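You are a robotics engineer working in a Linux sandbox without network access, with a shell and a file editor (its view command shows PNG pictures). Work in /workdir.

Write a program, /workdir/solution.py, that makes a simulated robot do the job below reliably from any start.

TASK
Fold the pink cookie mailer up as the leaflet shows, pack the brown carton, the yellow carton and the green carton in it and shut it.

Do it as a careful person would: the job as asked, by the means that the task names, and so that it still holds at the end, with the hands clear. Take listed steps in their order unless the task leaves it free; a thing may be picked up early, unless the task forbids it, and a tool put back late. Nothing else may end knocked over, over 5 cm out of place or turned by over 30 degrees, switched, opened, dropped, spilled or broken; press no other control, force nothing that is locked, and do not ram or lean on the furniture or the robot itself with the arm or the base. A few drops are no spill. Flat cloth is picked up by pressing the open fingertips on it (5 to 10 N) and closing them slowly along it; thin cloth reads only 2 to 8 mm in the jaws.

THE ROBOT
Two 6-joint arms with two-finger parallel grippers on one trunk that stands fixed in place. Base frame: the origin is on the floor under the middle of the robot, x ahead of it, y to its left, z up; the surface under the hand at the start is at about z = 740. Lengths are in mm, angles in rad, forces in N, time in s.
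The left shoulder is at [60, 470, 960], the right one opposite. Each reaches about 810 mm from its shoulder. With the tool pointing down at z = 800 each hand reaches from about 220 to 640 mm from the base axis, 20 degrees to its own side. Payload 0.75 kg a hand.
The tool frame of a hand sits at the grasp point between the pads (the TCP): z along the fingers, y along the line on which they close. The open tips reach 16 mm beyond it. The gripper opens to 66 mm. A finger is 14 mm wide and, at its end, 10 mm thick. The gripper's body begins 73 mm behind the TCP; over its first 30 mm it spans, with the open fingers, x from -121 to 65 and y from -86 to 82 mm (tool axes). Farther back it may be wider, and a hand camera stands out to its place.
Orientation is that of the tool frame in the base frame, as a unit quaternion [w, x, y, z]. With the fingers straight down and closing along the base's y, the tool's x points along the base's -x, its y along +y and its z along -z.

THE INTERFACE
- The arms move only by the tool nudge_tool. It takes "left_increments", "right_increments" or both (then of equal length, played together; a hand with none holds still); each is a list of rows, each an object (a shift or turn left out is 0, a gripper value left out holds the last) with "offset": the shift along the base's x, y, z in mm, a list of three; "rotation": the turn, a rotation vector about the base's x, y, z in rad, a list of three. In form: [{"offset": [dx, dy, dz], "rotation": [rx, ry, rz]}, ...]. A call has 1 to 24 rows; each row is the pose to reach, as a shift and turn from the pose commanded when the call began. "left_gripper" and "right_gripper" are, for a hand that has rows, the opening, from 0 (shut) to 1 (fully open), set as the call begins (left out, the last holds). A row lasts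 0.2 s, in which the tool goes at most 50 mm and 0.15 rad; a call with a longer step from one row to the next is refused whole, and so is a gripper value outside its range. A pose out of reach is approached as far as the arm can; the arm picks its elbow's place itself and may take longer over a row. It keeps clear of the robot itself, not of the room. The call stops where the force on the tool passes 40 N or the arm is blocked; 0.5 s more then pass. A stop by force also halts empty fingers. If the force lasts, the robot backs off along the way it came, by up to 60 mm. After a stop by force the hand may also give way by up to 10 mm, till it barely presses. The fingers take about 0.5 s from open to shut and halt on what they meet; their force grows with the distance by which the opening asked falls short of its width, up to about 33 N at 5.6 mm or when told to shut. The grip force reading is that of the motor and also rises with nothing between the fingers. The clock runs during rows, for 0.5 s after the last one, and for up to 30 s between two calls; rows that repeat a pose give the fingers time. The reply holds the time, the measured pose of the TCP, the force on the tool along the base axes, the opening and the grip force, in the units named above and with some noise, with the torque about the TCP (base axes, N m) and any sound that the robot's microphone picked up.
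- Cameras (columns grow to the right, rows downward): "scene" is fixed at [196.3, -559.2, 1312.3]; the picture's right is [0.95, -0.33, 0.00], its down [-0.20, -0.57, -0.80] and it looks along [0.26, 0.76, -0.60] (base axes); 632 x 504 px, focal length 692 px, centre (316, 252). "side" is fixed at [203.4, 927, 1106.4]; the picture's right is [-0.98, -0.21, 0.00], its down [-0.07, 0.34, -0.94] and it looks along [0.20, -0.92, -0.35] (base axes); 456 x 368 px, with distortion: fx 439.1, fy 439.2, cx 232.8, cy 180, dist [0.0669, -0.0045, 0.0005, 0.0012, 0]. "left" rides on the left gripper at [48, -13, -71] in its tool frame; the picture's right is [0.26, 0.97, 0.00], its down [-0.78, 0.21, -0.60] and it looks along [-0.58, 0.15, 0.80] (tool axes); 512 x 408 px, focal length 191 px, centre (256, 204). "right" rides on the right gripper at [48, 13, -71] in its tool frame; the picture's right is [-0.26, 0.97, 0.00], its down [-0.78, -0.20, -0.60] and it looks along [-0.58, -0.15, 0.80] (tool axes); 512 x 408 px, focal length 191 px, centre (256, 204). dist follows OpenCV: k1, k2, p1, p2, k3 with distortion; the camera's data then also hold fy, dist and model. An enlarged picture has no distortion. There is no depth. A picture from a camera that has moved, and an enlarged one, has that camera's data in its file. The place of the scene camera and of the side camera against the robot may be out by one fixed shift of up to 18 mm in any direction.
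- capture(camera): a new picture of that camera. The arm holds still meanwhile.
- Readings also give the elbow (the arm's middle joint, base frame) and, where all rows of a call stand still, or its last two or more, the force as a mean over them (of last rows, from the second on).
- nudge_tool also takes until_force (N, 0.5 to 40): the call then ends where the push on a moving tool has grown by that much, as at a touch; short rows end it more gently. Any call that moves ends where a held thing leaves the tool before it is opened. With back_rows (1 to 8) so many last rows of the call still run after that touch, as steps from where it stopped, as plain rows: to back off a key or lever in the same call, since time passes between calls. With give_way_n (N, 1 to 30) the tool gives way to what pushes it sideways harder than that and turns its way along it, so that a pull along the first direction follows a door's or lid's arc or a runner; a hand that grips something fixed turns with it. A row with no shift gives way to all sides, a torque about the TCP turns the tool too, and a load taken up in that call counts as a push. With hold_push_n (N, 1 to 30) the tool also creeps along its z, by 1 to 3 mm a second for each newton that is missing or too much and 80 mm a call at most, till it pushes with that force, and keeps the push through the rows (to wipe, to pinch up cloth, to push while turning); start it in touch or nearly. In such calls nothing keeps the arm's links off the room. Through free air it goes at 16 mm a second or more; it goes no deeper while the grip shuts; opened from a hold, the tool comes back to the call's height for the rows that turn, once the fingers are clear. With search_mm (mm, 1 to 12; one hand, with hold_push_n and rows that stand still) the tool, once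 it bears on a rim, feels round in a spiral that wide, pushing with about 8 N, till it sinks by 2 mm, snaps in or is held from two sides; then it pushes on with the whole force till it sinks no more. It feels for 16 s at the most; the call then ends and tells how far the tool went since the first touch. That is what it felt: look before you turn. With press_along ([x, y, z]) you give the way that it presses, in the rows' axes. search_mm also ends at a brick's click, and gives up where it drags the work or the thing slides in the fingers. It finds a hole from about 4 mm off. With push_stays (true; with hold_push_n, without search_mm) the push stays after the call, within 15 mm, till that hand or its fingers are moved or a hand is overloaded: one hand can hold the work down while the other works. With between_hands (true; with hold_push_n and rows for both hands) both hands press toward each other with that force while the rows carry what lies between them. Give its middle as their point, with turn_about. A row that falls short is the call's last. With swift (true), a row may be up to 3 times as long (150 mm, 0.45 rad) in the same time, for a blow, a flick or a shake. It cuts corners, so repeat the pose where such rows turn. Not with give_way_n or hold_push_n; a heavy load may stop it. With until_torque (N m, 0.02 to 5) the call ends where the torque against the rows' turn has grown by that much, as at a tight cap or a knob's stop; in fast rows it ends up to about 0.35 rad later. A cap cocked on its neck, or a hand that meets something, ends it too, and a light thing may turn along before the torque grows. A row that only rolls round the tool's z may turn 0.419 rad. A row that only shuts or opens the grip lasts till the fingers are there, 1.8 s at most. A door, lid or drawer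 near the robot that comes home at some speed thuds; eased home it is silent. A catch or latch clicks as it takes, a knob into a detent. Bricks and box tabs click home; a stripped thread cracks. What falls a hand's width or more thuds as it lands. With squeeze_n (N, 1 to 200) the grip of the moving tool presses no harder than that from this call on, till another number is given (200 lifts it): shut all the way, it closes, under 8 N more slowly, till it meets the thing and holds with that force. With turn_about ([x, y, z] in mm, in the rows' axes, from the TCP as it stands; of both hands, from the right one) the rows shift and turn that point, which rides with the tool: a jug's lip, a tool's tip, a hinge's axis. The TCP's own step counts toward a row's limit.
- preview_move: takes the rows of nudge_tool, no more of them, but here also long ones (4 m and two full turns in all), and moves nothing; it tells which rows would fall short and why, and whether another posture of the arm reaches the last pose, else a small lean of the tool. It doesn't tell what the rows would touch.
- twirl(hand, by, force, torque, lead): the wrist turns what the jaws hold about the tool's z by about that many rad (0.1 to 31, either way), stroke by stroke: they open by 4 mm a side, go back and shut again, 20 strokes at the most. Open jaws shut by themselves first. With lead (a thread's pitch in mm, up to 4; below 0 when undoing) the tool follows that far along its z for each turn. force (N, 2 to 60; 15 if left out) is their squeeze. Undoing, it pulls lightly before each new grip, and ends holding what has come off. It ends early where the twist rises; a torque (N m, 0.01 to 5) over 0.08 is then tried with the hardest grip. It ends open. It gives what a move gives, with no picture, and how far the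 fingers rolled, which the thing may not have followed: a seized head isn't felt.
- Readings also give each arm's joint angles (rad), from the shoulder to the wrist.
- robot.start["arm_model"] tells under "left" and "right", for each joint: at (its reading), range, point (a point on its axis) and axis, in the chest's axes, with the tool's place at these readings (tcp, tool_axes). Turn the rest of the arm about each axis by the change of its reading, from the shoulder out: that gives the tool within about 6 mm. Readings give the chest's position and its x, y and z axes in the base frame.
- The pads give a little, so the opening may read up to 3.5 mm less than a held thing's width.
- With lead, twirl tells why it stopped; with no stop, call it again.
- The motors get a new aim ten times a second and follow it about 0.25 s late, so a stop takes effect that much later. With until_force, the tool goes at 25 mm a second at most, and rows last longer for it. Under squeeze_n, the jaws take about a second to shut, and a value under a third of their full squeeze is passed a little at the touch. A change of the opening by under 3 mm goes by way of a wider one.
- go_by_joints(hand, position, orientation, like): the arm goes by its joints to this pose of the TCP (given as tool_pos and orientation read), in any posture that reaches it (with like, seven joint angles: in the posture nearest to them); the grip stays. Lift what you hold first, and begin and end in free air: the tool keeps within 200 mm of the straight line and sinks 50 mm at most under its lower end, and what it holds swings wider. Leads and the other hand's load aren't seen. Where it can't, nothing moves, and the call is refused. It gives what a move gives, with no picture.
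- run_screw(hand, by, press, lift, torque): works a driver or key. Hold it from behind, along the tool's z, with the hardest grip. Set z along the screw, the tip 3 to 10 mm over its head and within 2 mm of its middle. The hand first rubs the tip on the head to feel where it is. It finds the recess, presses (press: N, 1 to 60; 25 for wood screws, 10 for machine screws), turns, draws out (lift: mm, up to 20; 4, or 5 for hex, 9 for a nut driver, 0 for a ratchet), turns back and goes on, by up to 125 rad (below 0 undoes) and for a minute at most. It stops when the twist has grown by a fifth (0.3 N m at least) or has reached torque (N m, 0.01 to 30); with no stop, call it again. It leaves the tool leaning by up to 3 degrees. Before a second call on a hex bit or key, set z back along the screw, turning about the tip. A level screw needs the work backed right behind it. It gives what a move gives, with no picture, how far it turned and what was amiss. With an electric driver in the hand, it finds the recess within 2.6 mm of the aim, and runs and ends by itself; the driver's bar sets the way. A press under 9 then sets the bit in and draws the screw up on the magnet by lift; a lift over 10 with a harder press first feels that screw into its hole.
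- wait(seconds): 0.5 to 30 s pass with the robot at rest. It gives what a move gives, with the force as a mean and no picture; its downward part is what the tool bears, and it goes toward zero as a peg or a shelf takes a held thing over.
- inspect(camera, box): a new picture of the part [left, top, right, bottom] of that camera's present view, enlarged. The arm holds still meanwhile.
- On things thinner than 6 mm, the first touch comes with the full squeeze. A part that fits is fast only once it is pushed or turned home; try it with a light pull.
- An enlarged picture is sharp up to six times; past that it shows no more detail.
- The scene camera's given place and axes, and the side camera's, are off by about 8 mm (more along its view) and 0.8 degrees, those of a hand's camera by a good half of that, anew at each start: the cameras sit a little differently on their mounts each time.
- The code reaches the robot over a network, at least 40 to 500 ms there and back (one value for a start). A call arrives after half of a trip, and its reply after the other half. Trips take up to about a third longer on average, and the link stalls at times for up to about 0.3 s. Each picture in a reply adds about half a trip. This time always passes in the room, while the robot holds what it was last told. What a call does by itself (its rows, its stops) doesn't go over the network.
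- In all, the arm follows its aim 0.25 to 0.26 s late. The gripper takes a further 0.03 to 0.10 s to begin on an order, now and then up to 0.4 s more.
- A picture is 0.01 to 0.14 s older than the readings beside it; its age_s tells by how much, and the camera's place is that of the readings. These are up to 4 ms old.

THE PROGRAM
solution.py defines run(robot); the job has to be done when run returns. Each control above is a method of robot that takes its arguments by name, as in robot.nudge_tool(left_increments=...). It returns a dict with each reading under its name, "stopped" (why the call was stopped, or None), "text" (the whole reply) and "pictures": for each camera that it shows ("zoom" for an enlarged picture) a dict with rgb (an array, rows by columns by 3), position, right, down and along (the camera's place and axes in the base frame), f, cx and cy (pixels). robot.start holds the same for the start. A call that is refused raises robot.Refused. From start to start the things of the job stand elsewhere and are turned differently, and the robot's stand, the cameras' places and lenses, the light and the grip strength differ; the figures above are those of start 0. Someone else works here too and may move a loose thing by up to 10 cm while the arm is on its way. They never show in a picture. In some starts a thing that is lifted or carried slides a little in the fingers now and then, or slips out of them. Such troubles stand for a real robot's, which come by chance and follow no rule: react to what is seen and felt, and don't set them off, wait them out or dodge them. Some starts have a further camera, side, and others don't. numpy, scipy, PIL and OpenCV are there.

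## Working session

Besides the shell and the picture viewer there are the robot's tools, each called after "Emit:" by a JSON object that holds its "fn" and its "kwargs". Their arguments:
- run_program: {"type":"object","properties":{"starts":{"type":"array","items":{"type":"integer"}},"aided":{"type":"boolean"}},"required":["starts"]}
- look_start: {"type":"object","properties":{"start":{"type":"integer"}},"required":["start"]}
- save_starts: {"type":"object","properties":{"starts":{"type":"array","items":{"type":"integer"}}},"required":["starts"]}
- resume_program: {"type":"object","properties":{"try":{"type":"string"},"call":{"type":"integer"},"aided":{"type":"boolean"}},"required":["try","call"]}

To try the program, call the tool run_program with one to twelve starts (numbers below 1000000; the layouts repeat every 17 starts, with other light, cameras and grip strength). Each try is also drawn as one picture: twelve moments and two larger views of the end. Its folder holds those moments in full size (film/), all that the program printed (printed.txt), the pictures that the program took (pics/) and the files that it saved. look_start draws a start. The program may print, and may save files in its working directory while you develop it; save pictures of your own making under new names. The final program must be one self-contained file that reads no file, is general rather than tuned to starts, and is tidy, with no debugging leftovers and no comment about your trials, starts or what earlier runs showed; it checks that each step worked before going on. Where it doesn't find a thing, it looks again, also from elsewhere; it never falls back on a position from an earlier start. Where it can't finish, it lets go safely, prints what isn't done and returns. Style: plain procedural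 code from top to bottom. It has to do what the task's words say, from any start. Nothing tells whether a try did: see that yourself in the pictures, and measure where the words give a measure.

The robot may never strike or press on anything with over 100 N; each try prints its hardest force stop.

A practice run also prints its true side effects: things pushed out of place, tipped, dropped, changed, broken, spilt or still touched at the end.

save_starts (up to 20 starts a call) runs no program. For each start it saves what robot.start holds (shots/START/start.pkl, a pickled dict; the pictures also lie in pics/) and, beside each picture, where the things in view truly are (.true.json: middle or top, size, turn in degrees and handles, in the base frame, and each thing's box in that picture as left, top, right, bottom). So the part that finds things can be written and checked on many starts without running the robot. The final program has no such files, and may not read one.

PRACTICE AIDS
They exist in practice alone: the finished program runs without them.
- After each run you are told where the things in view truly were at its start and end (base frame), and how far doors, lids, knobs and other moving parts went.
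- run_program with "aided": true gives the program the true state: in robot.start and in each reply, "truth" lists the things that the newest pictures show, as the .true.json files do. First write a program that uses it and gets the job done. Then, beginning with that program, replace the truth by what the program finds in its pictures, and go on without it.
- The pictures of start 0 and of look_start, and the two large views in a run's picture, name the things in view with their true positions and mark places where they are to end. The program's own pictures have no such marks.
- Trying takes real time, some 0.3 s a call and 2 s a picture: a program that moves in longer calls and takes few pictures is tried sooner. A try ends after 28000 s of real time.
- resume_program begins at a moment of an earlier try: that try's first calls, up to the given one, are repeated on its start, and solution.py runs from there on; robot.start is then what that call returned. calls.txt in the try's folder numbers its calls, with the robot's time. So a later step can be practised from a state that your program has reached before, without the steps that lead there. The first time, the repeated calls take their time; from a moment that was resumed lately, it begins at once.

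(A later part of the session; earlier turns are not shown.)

```bash
cd /workdir; sed -n '/^220 /,/^248 /p' runs/114_start32/trace.txt | cut -c1-420; echo; sed -n '/^128 /,/^140 /p' runs/114_start22/trace.txt | cut -c1-520;  grep -h "scoop_front.*stopped" runs/112_*/trace.txt | grep -v "left the tool" | cut -c1-330
```

```text
220 t414 scoop_front:1528<raise_front_and_back:1559 l tip[ 12.  -17.6   8.1] err[-0.7  1.9 -2.1] F[-1.   0.8  9.3] w0.3 r tip[-77.2 -34.5 105.3] err[-0.3  1.  -0.9] F[-0.9 -1.1 -3.1] w65.9 
221 t418 look:1207<raise_front_and_back:1560 r tip[-86.8 -69.3 218.4] err[ 1.2  0.2 -0.4] F[4.9 4.1 1. ] w65.9 
      true [321.8 135.7  26.4]
      TRUE front=54
      front=55 [321.8 134.2  26.9]
225 t422 raise_front_and_back:1566 r tip[-76.8 -62.8  86.8] err[-0.1 -1.  -1.6] F[-6.5 -3.   0.7] w65.9 
226 t423 raise_front_and_back:1567 r tip[-75.3 -63.7  22.8] err[ 1.3 -1.9 -0.6] F[2.  0.6 1.7] w65.9 
227 t426 raise_front_and_back:1568 l tip[ 11.8 -17.9   8.1] err[-0.7  1.9 -2.1] F[-1.3  0.2  6.7] w0.3 r tip[-26.2 -59.5  28.7] err[-2.4  2.4  0.3] F[-8.9 -4.6  2.6] w65.9 
228 t427 raise_front_and_back:1569 r tip[-34.1 -59.   30.6] err[17.8  2.9  2.2] F[-8.7 -5.   0.8] w2.7 stopped in row 3 (left hand): the force on the tool passed its limit at 40 N (the readings are from after the stop); the commanded pose is now the measured one
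229 t428 let_go:2205 l tip[ 13.  -21.9  11.9] err[-3.2 -3.6  1.9] F[-1.3  4.5 11.6] w21.2 
230 t429 let_go:2207 l tip[29.   8.6 47.1] err[-0.6 -1.2 -2.1] F[ 0.6 -3.4 -4.4] w22.3 
231 t432 let_go:2208 l tip[ 29.2  67.2 236.1] err[-0.4 -2.5 -3. ] F[-0.3 -1.1 -2.7] w22.3 
232 t433 let_go:2205 r tip[-28.2 -58.2  29.7] err[ 5.7  0.6 -1. ] F[1.8 0.7 1. ] w24.5 
233 t435 let_go:2207 r tip[-25.2 -75.4  77.8] err[7.  2.7 1. ] F[ 7.2  5.4 -1.8] w24.5 
234 t437 let_go:2208 r tip[ -23.2 -136.6  235.9] err[ 9.1  1.5 -1.3] F[-0.8 -0.  -3.1] w24.5 
235 t438 regain:223<look:1207 
236 t439 regain:223<look:1207 
237 t445 look:1207<look_after:2247 l tip[  6.3 117.7 219.9] err[ 0.3 -2.7 -0.2] F[ 1.6 -3.6  0.3] w66.4 r tip[-89.4 -66.3 219.2] err[-0.1  2.   0.5] F[4.3 3.6 0.8] w66.0 
238 t446 look:1207<look_after:2247 l tip[  5.8 119.1 220.3] err[-0.5 -1.2  0.2] F[ 1.7 -3.9  1.3] w66.4 r tip[-89.4 -66.3 219.2] err[-0.1  2.   0.5] F[ 3.6  3.2 -0.4] w66.0 
      true [359.7 153.9  31.4]
      TRUE front=55
      front=55 rt=3 [360.1 152.6  32.2]
243 t449 look:1207<look_after:2247 l tip[ 17.3 119.3 221.4] err[-0.3 -0.8  1.2] F[-1.5  3.  -1.6] w66.4 r tip[-95.8 -58.9 217.6] err[-0.6 -0.2 -1.1] F[-5.4 -3.  -1.7] w66.0 
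      true [359.7 153.9  31.4]
      TRUE front=55
      front=55 rt=3 ri=-3 [360.7 152.9  32.2]
==== slide_blank
248 t461 slide_blank:1491 l tip[ 22.5 114.1  78. ] err[ 2.4 -3.   1.7] F[-1.7  1.6  1.9] w0.1 r tip[  28.  -176.    75.4] err[-0.4 -1.4 -0.6] F[-11.1  -3.    0.2] w0.2 

128 t247 scoop_front:1520<raise_front_and_back:1559 l tip[ 10.1 -16.4   6.9] err[-3.9  1.4 -3.3] F[ 9.7 -6.5 14. ] w0.2 r tip[-77.8 -36.    5.8] err[-1.2 -0.5 -1.4] F[-5.5  3.9 20.9] w65.8 
129 t251 scoop_front:1525<raise_front_and_back:1559 l tip[ 11.  -17.2   9.7] err[-3.   0.7 -0.5] F[-1. -0.  1.] w0.2 r tip[-63.6 -34.   40.3] err[-19.4   6.7 -17.8] F[ 3.4  2.3 -0.2] w65.8 stopped in row 15 (left hand): the force on the tool passed its limit at 40 N (the readings are from after the stop); the commanded pose is now the measured one
130 t252 let_go:2205 l tip[ 11.3 -20.6  10.9] err[ 0.2 -3.2  1.1] F[-1.   3.4 11.5] w21.1 
131 t253 let_go:2207 l tip[26.3  9.4 41.7] err[ 1.8 -1.4 -7.2] F[ 3.  -2.5 -4.1] w22.2 
132 t256 let_go:2208 l tip[ 25.9  68.8 233.9] err[ 1.3 -2.  -5.2] F[ 0.4  0.8 -2.4] w22.2 
133 t257 let_go:2205 r tip[-64.8 -32.8  38.4] err[-1.2  1.2 -1.9] F[2.6 0.8 0.5] w65.8 
134 t259 let_go:2207 r tip[-60.6 -58.1  83. ] err[0.3 3.1 0.8] F[ 5.8  3.8 -2.5] w65.8 
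135 t261 let_go:2208 r tip[ -60.7 -118.3  239.4] err[0.2 2.9 0.9] F[ 0.4 -0.4 -2.7] w65.8 
136 t262 regain:223<look:1207 
137 t263 regain:223<look:1207 
138 t269 look:1207<look_after:2247 l tip[ -2.9 117.9 220.1] err[ 2.4 -2.1  0.3] F[ 2.  -4.1  1.2] w65.8 r tip[-84.8 -75.2 217.9] err[-0.3  0.9 -0.8] F[4.7 4.8 0.3] w65.8 
139 t270 look:1207<look_after:2247 l tip[ -3.8 119.1 221.3] err[ 1.2 -0.9  1.5] F[ 2.4 -4.2  0.8] w65.8 r tip[-84.7 -75.1 218. ] err[-0.2  1.  -0.7] F[ 4.1  4.  -0.1] w65.8 
      true [341.5 140.   21.8]
      TRUE front=9
      front=9 [340.7 139.8  22.4]
==== slide_blank
144 t279 slide_blank:1491 l tip[ 20.3 115.9  77.5] err[-1.3 -0.5  1.2] F[-2.3  3.3  1.1] w0.0 r tip[  28.5 -172.4   77.4] err[-0.  -0.9  1.1] F[-7.7 -3.   0.1] w0.2 
147 t282 slide_blank:1493 l tip[ 21.8 119.4  14. ] err[ 0.3  2.8 -0.3] F[0.  0.3 2.2] w0.0 r tip[  28.7 -172.8   14.7] err[ 0.2 -1.4  0.4] F[1.6 1.4 1.8] w0.2 
148 t284 slide_blank:1494 l tip[ 21.4 119.5   5.2] err[-0.1  2.9 -1.1] F[-0.2 -3.3 11.5] w0.0 r tip[  28.3 -173.4    5.1] err[-0.3 -1.9 -1.2] F[ 2.4  1.2 12.2] w0.2 
149 t286 slide_blank:1495 l tip[ -9.4 124.6   5.7] err[-3.2  3.1 -0.6] F[ 6.  -2.3  5.8] w0.0 r tip[  10.5 -166.1    5.4] err[-4.   0.3 -0.9] F[ 9.  -0.5  7.1] w0.2 
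150 t288 slide_blank:1496 l tip[ -5.5 121.8  16. ] err[ 0.6  0.6 -0.3] F[ 0.5 -1.3 -3.9] w0.0 r tip[  13.8 -166.2   13.3] err[-0.8  0.2 -3. ] F[-1.  -0.2 -3.6] w0.2 
151 t289 slide_blank:1498 l tip[ 21.5 117.9  94. ] err[ 0.4  1.2 -2.3] F[ 0.   1.4 -3.2] w0.0 r tip[  30.3 -171.6   93.7] err[ 1.4  0.1 -2.6] F[-0.2 -0.2 -3.5] w0.2 
152 t292 look:1207<look_after:2247 l tip[  0.8 120.2 219.6] err[-0.2 -0.4 -0.3] F[ 2.  -2.7  0.6] w65.7 r tip[-86.9 -70.3 218.1] err[ 1.3  1.  -0.6] F[4.9 5.8 0. ] w66.1 
      true [321.5 134.   24.8]
      TRUE front=9
      front=9 lfe=4 [320.5 134.2  24.7]
157 t296 view_from_above:1315<find_cartons:1341 l tip[ 85.4 185.8 245.3] err[-0.2 -1.4 -0.7] F[-3.2  3.1 -2.6] w65.7 r tip[-118.9 -454.8  246.1] err[3.1 0.1 0.1] F[ 6.1 -0.2  0.8] w66.1 
159 t298 view_from_above:1315<find_cartons:1341 l tip[ 86.5 187.4 245.6] err[ 0.9  0.2 -0.4] F[-0.7  0.3 -2.5] w65.7 r tip[ -71.  -339.1  244.9] err[-1.3  2.1 -1.1] F[-5.4 -1.2 -2.6] w66.1 
161 t300 view_from_above:1315<find_cartons:1341 l tip[ 86.9 187.  246.2] err[ 1.2 -0.3  0.2] F[ 0.6  0.3 -1.6] w65.7 r tip[ -18.1 -225.4  244.8] err[-0.6  2.4 -1.2] F[-7.3 -3.2 -2.9] w66.1 
==== raise_front_and_back
163 t308 press_down:1389<raise_front_and_back:1552 l tip[  9.  -14.   75.5] err[-2.8  4.5 20.1] F[ 1.  -0.2  0.9] w0.0 
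164 t309 press_down:1389<raise_front_and_back:1552 l tip[ 11.6 -17.6  56.4] err[-0.6  1.   1. ] F[ 1.3 -0.3  1.6] w0.0 
167 t312 press_down:1391<raise_front_and_back:1552 l tip[ 11.7 -18.4  18.9] err[-0.5  0.3  0.5] F[-2.4  3.3  1.8] w0.0 
168 t314 press_down:1392<raise_front_and_back:1552 l tip[ 10.7 -16.1   7.4] err[-1.6  2.5 -2.9] F[ 1.9 -6.2 12.1] w0.0 
169 t316 look:1207<raise_front_and_back:1555 r tip[-86.2 -71.  217. ] err[ 1.8  0.9 -1.7] F[5.1 4.1 0.2] w66.1 
      true [320.5 135.   24.8]
      TRUE front=9
      front=10 [319.8 132.8  24.7]
173 t320 scoop_front:1514<raise_front_and_back:1559 r tip[-88.9 -35.5  76.9] err[-0.4  0.2  0.8] F[-6.3 -3.1  0.7] w66.1 
174 t323 scoop_front:1515<raise_front_and_back:1559 r tip[-83.  -36.1  13.9] err[ 0.4 -0.5  0.8] F[-4.8 -3.4  1.9] w66.1 
175 t324 scoop_front:1516<raise_front_and_back:1559 r tip[-82.1 -35.4   9.1] err[0.3 0.2 0. ] F[-4.3 -3.4  2.2] w66.1 
176 t326 scoop_front:1523<raise_front_and_back:1559 l tip[ 11.5 -14.6   7.4] err[-2.   3.1 -3. ] F[ 8.4 -1.6 11.2] w0.0 r tip[-76.7 -36.4   7.2] err[-1.2 -0.8 -0.9] F[-14.   -3.7   3.5] w66.1 
177 t330 scoop_front:1525<raise_front_and_back:1559 l tip[ 13.  -13.3   6.8] err[-0.5  4.3 -3.5] F[ 2.4  3.  12.9] w0.0 r tip[-48.6 -37.1  49.4] err[-4.8  3.6 -1.2] F[-12.1  -2.3   2.2] w66.1 
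178 t332 scoop_front:1527<raise_front_and_back:1559 l tip[ 12.  -14.5   7.1] err[-1.5  3.2 -3.2] F[ 6.6 -2.2 11.7] w0.0 r tip[ -8.8 -47.5  42.8] err[1.5 0.  1.6] F[-10.9  -2.6   4.5] w66.1 
179 t335 scoop_front:1528<raise_front_and_back:1559 l tip[ 11.7 -14.3   7.1] err[-1.7  3.3 -3.1] F[-3.6  3.4  8.9] w0.0 r tip[-77.4 -34.6 103.4] err[-0.8  1.  -2.7] F[-0.5  0.3 -3. ] w66.1 
180 t338 look:1207<raise_front_and_back:1560 r tip[-87.9 -70.4 217.4] err[ 0.   1.4 -1.3] F[4.8 5.3 1.3] w66.1 
      true [322.5 135.   26.8]
      TRUE front=51
      front=52 li=3 [321.7 135.4  26.8]
184 t342 raise_front_and_back:1566 r tip[-77.2 -62.5  88. ] err[-0.7 -0.5 -0.4] F[-5.2 -3.5  0.5] w66.1 
185 t344 raise_front_and_back:1567 r tip[-75.9 -62.5  24. ] err[ 0.5 -0.5  0.6] F[1.1 0.9 1.4] w66.1 
186 t346 raise_front_and_back:1568 l tip[ 10.5 -16.6   7.6] err[ 0.5  3.  -2.7] F[-0.8  1.7  6.1] w0.0 r tip[-27.7 -59.4  28.5] err[-4.2  2.6  0.1] F[-10.1  -4.5   2.9] w66.1 
187 t348 raise_front_and_back:1569 r tip[-49.  -62.   28.3] err[ 2.3 -0.1 -0. ] F[10.8  5.2  1.5] w2.6 
188 t350 lift_off:1397<raise_front_and_back:1571 l tip[ 10.8 -17.9  18.7] err[ 0.8  1.8 -1.6] F[ 0.8 -4.2 -4.1] w0.0 
189 t351 lift_off:1398<raise_front_and_back:1571 l tip[11.7 21.2 90.3] err[ 1.7  1.  -0.1] F[ 0.5 -4.1 -2.7] w0.0 
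190 t357 raise_front_and_back:1572 l tip[ 78.7 164.8 231. ] err[-11.  -17.9 -15.1] F[ 0.8 -0.4 -3.5] w0.0 
191 t358 raise_front_and_back:1572 l tip[ 91.9 183.3 245.6] err[ 1.2 -0.1 -0.4] F[ 0.1 -0.3 -3.9] w0.0 
192 t359 seat:1410<raise_front_and_back:1573 r tip[-51.9 -61.4  28.2] err[-0.6  0.6 -0.1] F[-1.2 -1.  11.2] w2.6 
193 t361 carry:1420<raise_front_and_back:1576 r tip[-41.5 -60.2  28.1] err[1.1 1.2 1.4] F[ 5.2  5.4 -1.3] w2.6 
194 t364 carry:1420<raise_front_and_back:1576 r tip[-43.4 -59.8  26.9] err[-0.8  1.5  0.2] F[ 1.8  6.8 -0.9] w2.6 
195 t366 look:1207<raise_front_and_back:1578 l tip[-71.9  91.3 220.8] err[1.  3.3 0.9] F[ 0.2 -1.4  2.9] w65.6 
      true [291.1  25.1 -14.2]
      TRUE front=108
      front=109 [294.2  25.  -13.6]
199 t370 press_down:1389<raise_front_and_back:1584 l tip[89.  64.8 54.9] err[-1.2  1.6  1. ] F[-6.3  2.9  1.1] w0.0 
202 t372 press_down:1391<raise_front_and_back:1584 l tip[87.  66.  14.8] err[-3.   2.8 -2.2] F[-6.6  2.2  2.5] w0.0 
203 t374 press_down:1392<raise_front_and_back:1584 l tip[91.8 64.8  4.7] err[ 1.6  1.6 -4.3] F[ 4.2 -1.5 14.4] w0.0 
204 t380 raise_front_and_back:1585 l tip[91.8 64.8  4.7] err[ 1.6  1.6 -4.3] F[ 3.  -1.5 15.1] w0.0 r tip[ 27.9 -59.4 125.5] err[-30.2  -1.4  -4.7] F[-6.8 -8.4  6.8] w2.7 
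205 t382 raise_front_and_back:1585 l tip[91.8 64.8  4.7] err[ 1.6  1.6 -4.3] F[ 3.6 -2.  15.6] w0.0 r tip[ 55.9 -59.3 129.6] err[-2.4 -1.2 -0.5] F[-5.6 -3.1 16.3] w2.7 
206 t384 lift_off:1397<raise_front_and_back:1586 l tip[93.2 65.5 14.7] err[ 3.   2.2 -4.2] F[ 8.1 -2.7 -6.1] w0.0 
207 t385 lift_off:1398<raise_front_and_back:1586 l tip[92.7 74.9 26.6] err[ 2.5  1.7 -2.4] F[ 8.  -4.7 -4.7] w0.0 
208 t387 raise_front_and_back:1587 l tip[130.4 220.3 119.1] err[ 0.5  0.2 -0.9] F[ 5.6 -0.3 -2.3] w0.0 
209 t392 raise_front_and_back:1590 r tip[149.7 -58.2  82.6] err[-4.  -0.1  2.4] F[-3.6 -8.2  9.9] w2.7 
210 t397 dwell:388<raise_front_and_back:1591 
211 t403 raise_front_and_back:1592 r tip[  7.5 -56.1 123.7] err[14.3  1.8 17.8] F[2.  3.6 4.1] w2.6 
212 t404 raise_front_and_back:1592 r tip[ -9.9 -55.3 111.6] err[-2.9  2.6  5.7] F[-0.8 -0.3  6.6] w2.6 
213 t406 carry:1420<raise_front_and_back:1593 r tip[-18.6 -55.9 104.4] err[-1.9  2.1  3.9] F[-4.3 -5.4  3.1] w2.6 
214 t409 raise_front_and_back:1594 r tip[-52.6 -56.4  30.4] err[-1.2  1.6  2.2] F[-0.9  1.2  3.7] w2.6 
215 t410 carry:1420<raise_front_and_back:1595 r tip[-52.6 -56.1  29.1] err[-1.2  1.9  0.9] F[-3.7 -5.3  2.4] w2.6 
216 t412 unpinch:1424<raise_front_and_back:1596 r tip[-52.3 -55.6  29.7] err[-0.9  2.4  1.5] F[ 0.3 -0.3 -0.4] w49.4 
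217 t413 unpinch:1425<raise_front_and_back:1596 r tip[-50.6 -81.3  81. ] err[ 0.8 -0.8 -2.9] F[ 3.   3.8 -2.1] w49.4 
218 t414 unpinch:1426<raise_front_and_back:1596 r tip[ -51.2 -150.4  133.2] err[ 0.2  0.  -0.7] F[ 3.   4.2 -1.8] w49.4 
219 t417 look:1207<look_after:2247 l tip[-46.9 101.6 222.5] err[ 2.2 -3.9  2.6] F[ 3.1 -4.1  0.3] w65.8 r tip[ -49.4 -106.   218. ] err[-0.5  0.1 -0.7] F[ 0.8  0.  -2.3] w65.6 
      true [394.1  23.8   5.8]
      TRUE front=38
      front=38 back=70 [395.7  23.8   6.7]
==== crease_front
224 t423 press_down:1389<crease_front:1606 l tip[ -3.8 113.2  51.9] err[-0.5 -0.6  1.2] F[-3.5  3.6 -0.1] w0.0 
227 t426 press_down:1391<crease_front:1606 l tip[ -1.8 111.3  16.6] err[ 1.5 -2.3  2.9] F[ 1.2 -1.8  1.2] w0.0 
228 t428 press_down:1392<crease_front:1606 l tip[ -3.6 115.2   4. ] err[-0.3  1.4 -1.7] F[ 1.3 -3.8 15. ] w0.0 
229 t432 crease_front:1618 r tip[-115.7  -29.2   85.6] err[-0.8  0.8 -0.3] F[-3.6 -4.7 -0.2] w0.0 
230 t434 crease_front:1619 r tip[-116.8  -27.4   17.7] err[-1.8  2.6  1.7] F[0.7 1.6 2.1] w0.0 
231 t439 crease_front:1620 l tip[ -3.7 117.1   3.6] err[-0.3  3.2 -2.1] F[ 3.1  1.5 18.5] w0.0 r tip[-11.4 -29.7  25.7] err[-1.5  0.3  5.3] F[-12.5  -7.8  16.3] w0.0 
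232 t449 dwell:388<crease_front:1623 
233 t452 crease_front:1624 l tip[ -3.8 116.9   3.6] err[-0.5  3.  -2.1] F[-4.   5.  14.7] w0.0 r tip[-75.3 -28.9  44.6] err[-0.4  1.1 -1.1] F[ 3.8  5.2 -2.2] w0.0 
234 t454 crease_front:1625 r tip[-77.1 -29.2 102.2] err[-2.2  0.8 -3.5] F[-0.6 -0.9 -3.4] w0.0 
235 t456 lift_off:1397<crease_front:1626 l tip[ -2.5 115.   13.8] err[ 0.8  1.3 -1.9] F[-0.2  1.4 -4.7] w0.0 
236 t457 lift_off:1398<crease_front:1626 l tip[ -1.2 148.8  74.6] err[ 2.  -0.  -1.1] F[ 3.4 -4.1 -2. ] w0.0 
237 t461 look:1207<look_after:2247 l tip[-35.7 109.  219.5] err[ 0.7 -2.7 -0.4] F[ 2.2 -4.2 -0.1] w65.8 r tip[-59.3 -96.7 217.4] err[ 1.7  1.8 -1.3] F[ 3.1  4.2 -0.1] w65.9 
      true [413.2  27.7  15.8]
      TRUE front=86 lfe=-7 rfe=-7
      front=87 back=70 lfe=-6 rfe=-7 [413.7  28.   16. ]
==== fold_ears left
242 t469 pinch_front:1439<fold_ears:1662 r tip[-53.3 -75.1  84.9] err[-0.3  0.4  0.5] F[-4.8 -3.1  0.2] w50.0 
245 t471 pinch_front:1441<fold_ears:1662 r tip[-53.7 -55.2  28.4] err[-0.7 -0.2  0.3] F[-4.3 -2.3  1.5] w50.0 
246 t472 pinch_front:1443<fold_ears:1662 r tip[-53.  -54.7  27.8] err[-0.   0.3 -0.2] F[-3.4 -3.5  5.7] w2.6 
247 t473 seat:1410<pinch_front:1445 r tip[-53.  -54.7  27.8] err[-0.   0.3 -0.2] F[ 3.5  0.5 12.1] w2.6 
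248 t476 carry:1420<pinch_front:1446 r tip[-51.5 -53.1  28.8] err[-0.2  1.6  1. ] F[ 4.1  3.8 -1.9] w2.6 
249 t477 look:1207<pinch_front:1447 l tip[-47.4 105.4 220.7] err[ 1.7 -0.1  0.8] F[ 2.8 -3.7  0.7] w65.8 
      true [376.1  21.9  -0.2]
      TRUE front=90 back=70 lfe=-7 rfe=-7
      front=90 back=70 lfe=-7 rfe=-9 rw=3 [378.8  22.4   0.2]
253 t480 fold_ear:1648<fold_ears:1665 l tip[ 88.9 175.2  88.5] err[-0.2  2.8 -0.7] F[-5.5  1.1  1.4] w0.0 
254 t483 fold_ear:1649<fold_ears:1665 l tip[ 89.  113.7  18.5] err[-0.1  1.3 -0.8] F[-4.8  2.4  1.4] w0.0 
255 t488 fold_ear:1650<fold_ears:1665 l tip[40.2 76.  28.3] err[ 2.4  5.  -1.6] F[-3.6  4.9  1.9] w0.0 
256 t493 dwell:388<fold_ear:1651 
257 t496 fold_ear:1653<fold_ears:1665 l tip[ 37.  188.6  91.1] err[-0.4  1.5 -2.1] F[ 4.8 -1.7 -2.8] w0.0 
258 t500 fold_ear:1648<fold_ears:1665 l tip[-80.3 173.7  89.8] err[ 0.9  1.4 -0.4] F[ 4.  -2.3 -1.2] w0.0 
259 t502 fold_ear:1649<fold_ears:1665 l tip[-80.6 113.2  20.5] err[0.6 0.8 0.2] F[-1.8  2.8  1.5] w0.0 
260 t507 fold_ear:1650<fold_ears:1665 l tip[-28.1  71.6  22.1] err[-2.7  0.7 -0.1] F[-2.2  5.9  3.4] w0.0 
261 t512 dwell:388<fold_ear:1651 
262 t515 fold_ear:1653<fold_ears:1665 l tip[-33.9 187.8  91.4] err[-1.3  0.7 -0.6] F[ 4.3 -2.1 -1.7] w0.0 
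< truncated lines 152-287 >
....6  1.6 -5. ] F[  6.4 -10.1  11.5] w8.4 
405 t754 click_side:1781<shut_side:1823 l tip[-1.3 91.1 20.5] err[-1.3  2.1 -5.5] F[ 6.3 -7.2 12.5] w8.6 
       b84f86o90
407 t755 click_side:1782<shut_side:1823 l tip[-1.3 91.1 20.5] err[-1.3  2.1 -3.5] F[ 2.8 -5.3 12.6] w8.7 
408 t756 click_side:1781<shut_side:1823 l tip[-1.1 91.3 20.5] err[-1.1  2.2 -3.5] F[ 3.6 -6.1 13.5] w8.8 
409 t758 click_side:1782<shut_side:1823 l tip[-0.7 91.  20.6] err[-0.7  2.  -0.4] F[ 0.4 -3.1 16. ] w9.1 
410 t759 click_side:1781<shut_side:1823 l tip[-2.  91.6 17. ] err[-2.   2.5 -4. ] F[ 2.3 -5.9 11.5] w9.2 
411 t760 click_side:1782<shut_side:1823 l tip[-2.1 91.9 13.9] err[-2.1  2.8 -4.1] F[ 0.6 -5.2 12. ] w9.0 
412 t761 click_side:1785<shut_side:1823 l tip[-1.2 88.1 15.2] err[-1.2  1.1 -2.8] F[-0.7  0.5 -2.7] w34.3 
413 t763 click_side:1778<shut_side:1823 l tip[-0.9 81.1 18.7] err[-0.9  1.1 -1.3] F[-3.6  4.7  2.1] w36.0 
414 t764 click_side:1778<shut_side:1823 l tip[-0.5 87.  18. ] err[-0.4  1.9 -5. ] F[-2.3  3.   0.7] w24.9 stopped in row 2 (left hand): the held thing left the tool; the commanded pose is now the measured one
415 t765 click_side:1778<shut_side:1823 l tip[ 0.7 84.2 23.9] err[ 0.6 -0.8  0.9] F[ 2.6 -1.7 -4.9] w22.2 r tip[ 54.  -57.4  83.2] err[-4.3  2.5 -0.5] F[ 3.9 -0.6 13.9] w2.2 
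416 t766 click_side:1778<shut_side:1823 l tip[ 0.3 89.9 23.6] err[ 0.3  0.8 -2.4] F[ 5.4 -6.1 -8.2] w8.2 
417 t768 click_side:1779<shut_side:1823 l tip[-0.  90.5 22.7] err[-0.1  1.5 -3.3] F[ 3.6 -5.6  9. ] w8.3 
418 t769 click_side:1781<shut_side:1823 l tip[-0.  90.5 22.7] err[-0.1  1.5 -3.3] F[ 2.6 -3.5  5.2] w8.6 
      86o90 b89f?o90
420 t770 click_side:1782<shut_side:1823 l tip[-0.3 90.8 22.4] err[-0.3  1.8 -1.6] F[ 2.6 -3.2  8.3] w8.6 
421 t773 rock:1768<click_side:1784 r tip[ 51.  -56.5  83.3] err[-7.1  3.4 -0.2] F[5.  2.1 2.1] w2.2 
422 t774 click_side:1781<shut_side:1823 l tip[-2.5 92.1 20. ] err[-2.5  3.  -4. ] F[-0.1 -0.1  4.8] w8.7 
423 t775 click_side:1782<shut_side:1823 l tip[-2.6 92.3 19.6] err[-2.6  3.2 -1.4] F[-1.7 -0.4 10.7] w8.7 
424 t778 rock:1768<click_side:1784 r tip[ 50.7 -55.9  83.3] err[-7.4  4.  -0.2] F[4.3 0.6 3.9] w2.2 
425 t780 click_side:1781<shut_side:1823 l tip[-2.7 91.9 19.4] err[-2.7  2.8 -1.6] F[-2.   0.2 10.3] w8.9 
426 t781 click_side:1782<shut_side:1823 l tip[-2.4 92.  18.6] err[-2.4  2.9  0.6] F[-2.2  2.1 13. ] w9.2 
427 t784 rock:1768<click_side:1784 r tip[ 51.1 -56.8  83.4] err[-7.2  3.1 -0.1] F[ 5.7  3.2 -0.4] w2.2 
428 t785 click_side:1785<shut_side:1823 l tip[ 2.  82.6 23.1] err[ 1.9 -4.2  5.1] F[ 0.6  0.7 -3. ] w34.0 
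429 t786 click_side:1778<shut_side:1823 l tip[ 1.8 78.6 25.6] err[ 1.7 -1.3  5.6] F[-2.2  4.5  2.4] w35.9 
430 t788 click_side:1778<shut_side:1823 l tip[ 2.2 84.4 27.2] err[ 2.1 -0.6  4.2] F[-0.4 -0.  -0.3] w22.6 stopped in row 2 (left hand): the held thing left the tool; the commanded pose is now the measured one
431 t789 click_side:1778<shut_side:1823 l tip[ 1.  83.7 26.5] err[ 0.8 -1.2  3.5] F[ 2.9 -2.3  2.5] w22.4 r tip[ 51.  -58.8  83.8] err[-7.1  1.1  0.2] F[-0.9 -0.9 12.1] w2.2 
432 t790 click_side:1778<shut_side:1823 l tip[ 0.5 88.7 26.2] err[ 0.6 -0.2  0.2] F[ 4.5 -7.2 -4.9] w8.6 
433 t792 click_side:1779<shut_side:1823 l tip[ 0.4 89.  25.8] err[ 0.4  0.1 -0.2] F[  6.1 -10.4  13. ] w8.5 
434 t793 click_side:1781<shut_side:1823 l tip[-0.1 89.7 25.3] err[-0.1  0.7 -0.7] F[ 5.4 -9.5 11. ] w8.7 
      f?o90 b88f?o90
436 t794 click_side:1782<shut_side:1823 l tip[-0.1 89.7 25.3] err[-0.1  0.7  1.3] F[ 4.1 -7.8 13.6] w8.7 
437 t797 rock:1768<click_side:1784 r tip[ 52.  -56.6  82.4] err[-6.1  3.2 -1.1] F[5.3 2.5 2.7] w2.2 
438 t798 click_side:1781<shut_side:1823 l tip[ 0.6 90.5 25.6] err[0.5 1.5 1.5] F[ 3.5 -3.6 14. ] w8.7 
439 t800 click_side:1782<shut_side:1823 l tip[ 0.2 90.4 24.7] err[0.2 1.5 3.7] F[ 0.4 -4.3 14.6] w8.8 
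440 t803 rock:1768<click_side:1784 r tip[ 51.4 -56.7  82.6] err[-6.8  3.2 -0.9] F[2.9 1.7 1.5] w2.2 
441 t804 click_side:1781<shut_side:1823 l tip[-0.2 91.3 22.9] err[-0.2  2.3  1.9] F[ 1.5 -3.2 12. ] w8.8 
442 t806 click_side:1782<shut_side:1823 l tip[-0.5 91.9 18.8] err[-0.5  2.9  0.8] F[ 0.2 -3.3 11.5] w9.4 
443 t809 rock:1768<click_side:1784 r tip[ 51.6 -56.3  82.6] err[-6.6  3.6 -0.9] F[6.7 3.4 2.3] w2.7 
444 t810 click_side:1785<shut_side:1823 l tip[ 1.  84.  23.9] err[ 0.9 -2.9  5.9] F[-0.7  0.2 -2.2] w33.8 
445 t812 click_side:1788<shut_side:1823 l tip[ -8.   88.9 106.1] err[ 1.9 -0.   6.1] F[-1.   1.6 -3.4] w34.0 
446 t812 press_side:1794<shut_side:1824 l tip[-0.2 88.3 88.3] err[2.7 0.5 8.2] F[-2.6  2.9  0.5] w0.0 
447 t815 press_side:1795<shut_side:1824 l tip[-1.5 90.4 64.4] err[1.5 2.4 2.4] F[1.  0.2 9.4] w0.0 
448 t816 press_side:1796<shut_side:1824 l tip[-1.5 90.4 64.4] err[1.5 2.4 2.4] F[ 5.  -5.2 14.7] w0.0 
449 t818 press_side:1797<shut_side:1824 l tip[ -0.5  89.  105.2] err[2.5 1.1 3.2] F[-0.2  0.5 -2.2] w0.0 
450 t819 press_side:1798<shut_side:1824 l tip[ -1.4 174.2 146.5] err[ 1.5 -3.6  4.5] F[ 4.  -3.9 -0.5] w0.0 
451 t821 unpinch:1424<shut_side:1825 r tip[ 63.6 -59.7  92.3] err[5.1 0.1 8.4] F[-0.9 -0.7 -3.1] w50.4 
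452 t822 unpinch:1425<shut_side:1825 r tip[  65.4 -147.9  112.6] err[ 6.3 -0.  10. ] F[ 3.6  1.8 -3.9] w50.4 
453 t823 unpinch:1426<shut_side:1825 r tip[  64.7 -186.6  162.6] err[ 5.6  1.3 10. ] F[ 5.9  1.4 -2.8] w50.4 
454 t824 regain:223<look:1207 
455 t825 regain:223<look:1207 
456 t830 look:1207<look_after:2247 l tip[-49.2 104.6 218.9] err[ 0.2 -0.7 -1. ] F[ 3.3 -2.9 -1.2] w65.4 r tip[ -49.3 -104.8  217.7] err[-0.6  1.4 -1. ] F[ 0.6 -0.2 -2.8] w66.2 
      true [360.1  23.9   0.8]
      TRUE lfe=85 lbe=81 lo=47 lt=36 li=72 rfe=91 rbe=85
      front=85 back=81 lfe=85 lbe=82 lo=45 lt=83 li=117 rfe=92 rbe=86 rt=3 [360.4  25.1   0.9]
==== shut_side left
461 t838 pinch_lid:1701<shut_side:1814 r tip[  68.2 -170.   150. ] err[ 0.  -0.4  0.2] F[1.2 1.6 1.5] w50.1 
462 t840 pinch_lid:1702<shut_side:1814 r tip[  65.  -145.3  101.5] err[-2.3 -0.1  1.7] F[-4.6 -2.1  2.5] w50.1 
465 t843 pinch_lid:1704<shut_side:1814 r tip[ 62.9 -61.1  82.5] err[-1.7  0.9  0.3] F[-4.5 -3.4  3.1] w50.1 
466 t844 settle:383<pinch_lid:1705 r tip[ 65.1 -61.7  82.2] err[ 0.5  0.3 -0.1] F[-3.4 -2.8  2.4] w50.1 
467 t846 pinch_lid:1706<shut_side:1814 r tip[ 64.5 -62.   80.2] err[-0. -0. -2.] F[ 1.7 -1.3  4.6] w2.6 
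468 t846 pinch_lid:1708<shut_side:1814 r tip[ 65.3 -61.9  80.7] err[ 0.7  0.1 -1.5] F[ 2.5 -0.3  6.8] w2.6 
469 t847 look:1207<pinch_lid:1711 l tip[-46.9 105.9 220. ] err[ 0.6 -0.4  0.1] F[ 3.4 -3.2  0.8] w65.4 
      true [361.1  24.9  -0.2]
      TRUE front=85 back=78 rfe=91 rbe=85
      front=85 back=79 lfe=86 lbe=80 lo=44 lt=77 li=112 rfe=92 rbe=86 rw=3 rt=3 [362.4  23.7   0.4]
473 t850 right_back_wall:1720<shut_side:1818 r tip[ 66.3 -60.   80.3] err[-0.6  0.2 -0.1] F[ 0.4 -1.7 15.1] w2.6 
474 t852 right_back_wall:1721<shut_side:1818 r tip[ 48.8 -60.2  82.4] err[-1.3  0.   0.5] F[-0.3 -4.7 16. ] w2.6 
475 t853 right_back_wall:1728<shut_side:1818 r tip[ 51.5 -59.6  82.5] err[-3.   0.6  0.6] F[-1.6 -6.7 18.7] w2.6 
476 t854 right_back_wall:1728<shut_side:1818 r tip[ 52.8 -59.6  81.8] err[-4.3  0.5 -0.1] F[-3.7 -5.1 18.5] w2.6 
477 t855 right_back_wall:1728<shut_side:1818 r tip[ 55.  -59.   82.1] err[-3.5  1.1  0.1] F[-2.3 -5.6 18.5] w2.6 
478 t859 roll_side_again:1758<shut_side:1820 l tip[-10.8 150.9  99.3] err[ 1.5 -0.1  0.2] F[ 1.5 -1.3  2.3] w43.7 
479 t861 roll_side_again:1759<shut_side:1820 l tip[ -6.9 109.3  49.5] err[-0.9 -6.4 10.5] F[-11.2   7.4  17.7] w43.8 
480 t864 roll_side_again:1760<shut_side:1820 l tip[-6.2 74.  50. ] err[-0.1  3.  -1.1] F[-3.7  7.9  2.4] w44.4 
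481 t865 roll_side_again:1761<shut_side:1820 l tip[-5.1 73.4 49.3] err[-0.1  0.4 -0.7] F[-3.2  4.8  0.8] w52.5 
482 t867 roll_side_again:1762<shut_side:1820 l tip[-0.3 74.5 18.9] err[0.2 0.4 0.8] F[-3.7  3.9  3. ] w52.6 
483 t868 click_side:1778<shut_side:1823 l tip[ 0.6 79.8 18.5] err[ 0.6 -0.2 -1.5] F[ 4.  -6.5 -2.6] w33.9 
484 t870 click_side:1778<shut_side:1823 l tip[ 1.3 85.  21.5] err[ 1.2  0.  -1.5] F[ 3.7 -5.8 -2.4] w20.6 
485 t871 click_side:1778<shut_side:1823 l tip[ 0.3 89.6 22.3] err[ 0.4  0.5 -3.6] F[ 3.6 -8.2 -0.3] w8.4 
486 t872 click_side:1779<shut_side:1823 l tip[ 0.4 90.  22.3] err[ 0.4  1.  -3.7] F[ 5.2 -5.7 11.5] w8.4 
487 t874 click_side:1781<shut_side:1823 l tip[ 0.1 89.9 22.2] err[ 0.2  0.9 -3.8] F[ 5.5 -6.7 11.6] w8.4 
       b84f85o90
489 t875 click_side:1782<shut_side:1823 l tip[-0.1 90.  21.8] err[-0.1  1.  -2.2] F[ 3.1 -5.3 18.1] w8.5 
490 t876 click_side:1781<shut_side:1823 l tip[-0.1 90.2 21.2] err[-0.1  1.1 -2.8] F[ 3.6 -5.7 14.5] w8.7 
491 t876 click_side:1782<shut_side:1823 l tip[-0.1 90.1 20.8] err[-0.1  1.1 -0.2] F[ 1.6 -3.5 16.5] w8.7 
492 t878 click_side:1781<shut_side:1823 l tip[-0.4 90.7 19. ] err[-0.4  1.6 -2. ] F[ 3.  -4.9 11.4] w9.1 
493 t879 click_side:1782<shut_side:1823 l tip[-0.6 91.  15.9] err[-0.6  1.9 -2.1] F[ 3.1 -5.4 12.3] w9.2 
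494 t880 click_side:1785<shut_side:1823 l tip[ 0.7 87.6 18.1] err[0.7 0.5 0.1] F[-0.4 -0.3 -3.4] w34.2 
495 t882 click_side:1778<shut_side:1823 l tip[-0.2 79.9 20.6] err[-0.2 -0.1  0.6] F[-3.5  4.1  1.8] w36.4 
496 t883 click_side:1778<shut_side:1823 l tip[-0.2 85.1 21.2] err[-0.1  0.1 -1.8] F[ 3.5 -6.8 -2.3] w19.8 
497 t884 click_side:1778<shut_side:1823 l tip[-0.  89.6 22.2] err[ 0.   0.6 -3.8] F[ 4.4 -7.9 -5.4] w8.1 
498 t885 click_side:1779<shut_side:1823 l tip[-0.6 90.2 21.5] err[-0.5  1.2 -4.5] F[ 4.5 -6.8 10.6] w8.1 
499 t886 click_side:1781<shut_side:1823 l tip[-0.3 90.3 21.5] err[-0.3  1.3 -4.5] F[ 6.2 -8.5 10.6] w8.5 
      5o90 b84f85o90
501 t887 click_side:1782<shut_side:1823 l tip[-0.3 90.3 21.5] err[-0.3  1.3 -2.5] F[ 3.1 -5.1 11.8] w8.5 
502 t891 rock:1768<click_side:1784 r tip[ 54.5 -58.3  81.1] err[-4.   1.9 -0.8] F[5.5 0.2 8.3] w2.6 
503 t892 click_side:1781<shut_side:1823 l tip[-1.1 91.2 21. ] err[-1.   2.1 -2.9] F[ 1.4 -3.9 14.9] w8.8 
504 t893 click_side:1782<shut_side:1823 l tip[-0.8 91.3 20.7] err[-0.8  2.2 -0.3] F[-0.3 -1.7 15.9] w8.8 
505 t897 rock:1768<click_side:1784 r tip[ 53.9 -58.5  81.4] err[-4.6  1.7 -0.5] F[5.4 2.9 5.4] w2.7 
506 t898 click_side:1781<shut_side:1823 l tip[-1.  91.5 18.1] err[-1.   2.4 -2.9] F[ 1.9 -4.  12. ] w9.0 
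507 t900 click_side:1782<shut_side:1823 l tip[-1.  91.4 15. ] err[-1.   2.4 -3. ] F[ 0.9 -3.3 12.8] w9.2 
508 t903 rock:1768<click_side:1784 r tip[ 54.2 -58.2  81.4] err[-4.2  2.  -0.5] F[5.3 1.3 6.9] w2.5 
509 t905 click_side:1785<shut_side:1823 l tip[-1.2 88.  16.9] err[-1.2  0.9 -1.1] F[-0.6  0.5 -3.4] w34.3 
510 t906 click_side:1778<shut_side:1823 l tip[-0.5 79.6 21.1] err[-0.5 -0.4  1.2] F[-2.2  4.9  2.5] w36.2 
511 t907 click_side:1778<shut_side:1823 l tip[-0.3 85.5 22.1] err[-0.2  0.5 -0.9] F[-2.2  3.6  0.9] w22.3 stopped in row 2 (left hand): the held thing left the tool; the commanded pose is now the measured one
512 t909 click_side:1778<shut_side:1823 l tip[ 1.  84.1 24.5] err[ 1.  -0.9  1.5] F[ 0.7 -0.2 -4.8] w21.7 r tip[ 54.2 -59.7  80.6] err[-4.3  0.5 -1.2] F[ 4.5 -0.4 11.4] w2.5 
513 t910 click_side:1778<shut_side:1823 l tip[ 2.2 88.8 25.1] err[ 2.2 -0.2 -0.9] F[ 3.7 -5.2 -6.9] w8.2 
514 t912 click_side:1779<shut_side:1823 l tip[ 2.2 89.4 24.2] err[ 2.2  0.4 -1.8] F[ 4.  -6.5  7.9] w8.4 
515 t913 click_side:1781<shut_side:1823 l tip[ 1.  89.5 23.7] err[ 1.   0.4 -2.3] F[ 4.5 -6.8  5.5] w8.6 
      5o90 b85f85o90
517 t914 click_side:1782<shut_side:1823 l tip[ 1.  89.5 23.7] err[ 1.   0.4 -0.3] F[ 2.2 -2.8 11. ] w8.6 
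518 t918 rock:1768<click_side:1784 r tip[ 54.2 -58.1  81.3] err[-4.3  2.1 -0.5] F[7.1 2.8 1.6] w2.5 
519 t919 click_side:1781<shut_side:1823 l tip[ 0.7 89.8 23.6] err[ 0.7  0.7 -0.4] F[-0.7  0.8 10.5] w8.8 
520 t920 click_side:1782<shut_side:1823 l tip[ 0.7 89.8 23.6] err[0.7 0.7 2.6] F[-1.4  1.5 14. ] w8.8 
521 t924 rock:1768<click_side:1784 r tip[ 54.4 -58.3  81.5] err[-4.   2.  -0.3] F[5.7 0.7 2.7] w2.5 
522 t925 click_side:1781<shut_side:1823 l tip[ 1. 90. 22.] err[0.9 1.  1. ] F[ 0.   0.2 11.7] w8.6 
523 t926 click_side:1782<shut_side:1823 l tip[ 0.8 90.1 20.2] err[0.7 1.  2.2] F[-0.6  0.8 13.1] w9.4 
524 t930 rock:1768<click_side:1784 r tip[ 53.  -58.4  80.9] err[-5.4  1.8 -0.9] F[5.5 1.7 2.9] w2.5 
525 t931 click_side:1785<shut_side:1823 l tip[ 2.3 82.1 23.1] err[ 2.1 -4.8  5. ] F[ 0.2 -1.7 -2.2] w34.2 
526 t933 click_side:1788<shut_side:1823 l tip[ -7.2  84.5 106.4] err[ 2.7 -4.4  6.4] F[ 0.2  1.2 -2.8] w33.8 
527 t934 press_side:1794<shut_side:1824 l tip[ 0.7 83.8 90.1] err[ 3.6 -4.  10. ] F[-2.8  3.6  0.6] w0.0 
528 t936 press_side:1795<shut_side:1824 l tip[ 1.1 85.9 65.1] err[ 3.9 -2.   3.1] F[ 2.1 -2.8  9.7] w0.0 
529 t937 press_side:1796<shut_side:1824 l tip[ 0.5 86.7 64.5] err[ 3.4 -1.2  2.5] F[ 4.8 -6.  14.2] w0.0 
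530 t939 press_side:1797<shut_side:1824 l tip[  1.3  86.1 107.3] err[ 4.1 -1.8  5.3] F[-0.5  0.8 -3.1] w0.0 
531 t940 press_side:1798<shut_side:1824 l tip[  0.7 171.4 148.8] err[ 3.6 -6.4  6.7] F[ 3.1 -3.6 -0.4] w0.0 
532 t942 unpinch:1424<shut_side:1825 r tip[ 63.9 -58.9  93.8] err[ 5.2  1.2 11.7] F[-1.2 -1.2 -2.7] w50.4 
533 t943 unpinch:1425<shut_side:1825 r tip[  64.8 -146.   110.4] err[5.4 2.2 9.5] F[ 4.6  1.  -3.4] w50.4 
534 t944 unpinch:1426<shut_side:1825 r tip[  64.1 -187.4  161.2] err[ 4.8  0.8 10.4] F[ 3.8  1.5 -3.5] w50.4 
535 t945 regain:223<look:1207 
536 t946 regain:223<look:1207 
537 t951 look:1207<look_after:2247 l tip[-48.1 104.2 219.6] err[ 0.2 -1.8 -0.2] F[ 3.1 -3.8 -0.7] w65.6 r tip[ -50.4 -104.   218.5] err[-0.6  1.7 -0.2] F[ 0.4 -0.8 -2.5] w65.5 
      true [356.1  25.9   0.8]
      TRUE lfe=85 lbe=81 lo=46 lt=37 li=72 rfe=91 rbe=85
      front=85 back=81 lfe=86 lbe=81 lo=49 lt=28 li=91 rfe=92 rbe=86 rt=3 [356.7  27.5   1.4]
==== shut_side left
131 t276 scoop_front:1507<raise_front_and_back:1541 l tip[  9.4 -16.3   8.7] err[-3.   4.2 -1.5] F[0.1 0.5 0.6] w0.0 r tip[-59.4 -34.8  44.9] err[-15.2   5.8 -13.3] F[2.7 1.6 0.6] w66.1 stopped in row 16 (left hand): the force on the tool passed its limit at 40 N (the readings are from after the stop); the commanded pose is now 
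262 t528 scoop_front:1502<raise_front_and_back:1541 l tip[  6.5 -16.    9. ] err[-7.1  1.6 -1.2] F[-0.2  0.5  1.3] w0.0 r tip[-71.4 -42.9   5.8] err[ 4.9 -7.3 -1.4] F[-0.9 -1.3 -0.2] w65.9 stopped in row 8 (left hand): the force on the tool passed its limit at 40 N (the readings are from after the stop); the commanded pose is no
146 t283 scoop_front:1507<raise_front_and_back:1541 l tip[  7.7 -15.8   9.1] err[-4.7  3.2 -1.1] F[-0.5  3.2  5.6] w0.1 r tip[-69.1 -36.4  33.3] err[-24.9   4.2 -24.9] F[3.2 0.6 0.4] w65.8 stopped in row 13 (left hand): the force on the tool passed its limit at 40 N (the readings are from after the stop); the commanded pose is n
150 t392 scoop_front:1507<raise_front_and_back:1541 l tip[  8.9 -16.7   9.7] err[-3.8  1.9 -0.5] F[-0.3  0.4 -0.1] w0.0 r tip[-70.4 -36.9  30.2] err[-26.2   3.8 -28. ] F[2.6 2.2 0.2] w65.8 stopped in row 12 (left hand): the force on the tool passed its limit at 40 N (the readings are from after the stop); the commanded pose is n
```

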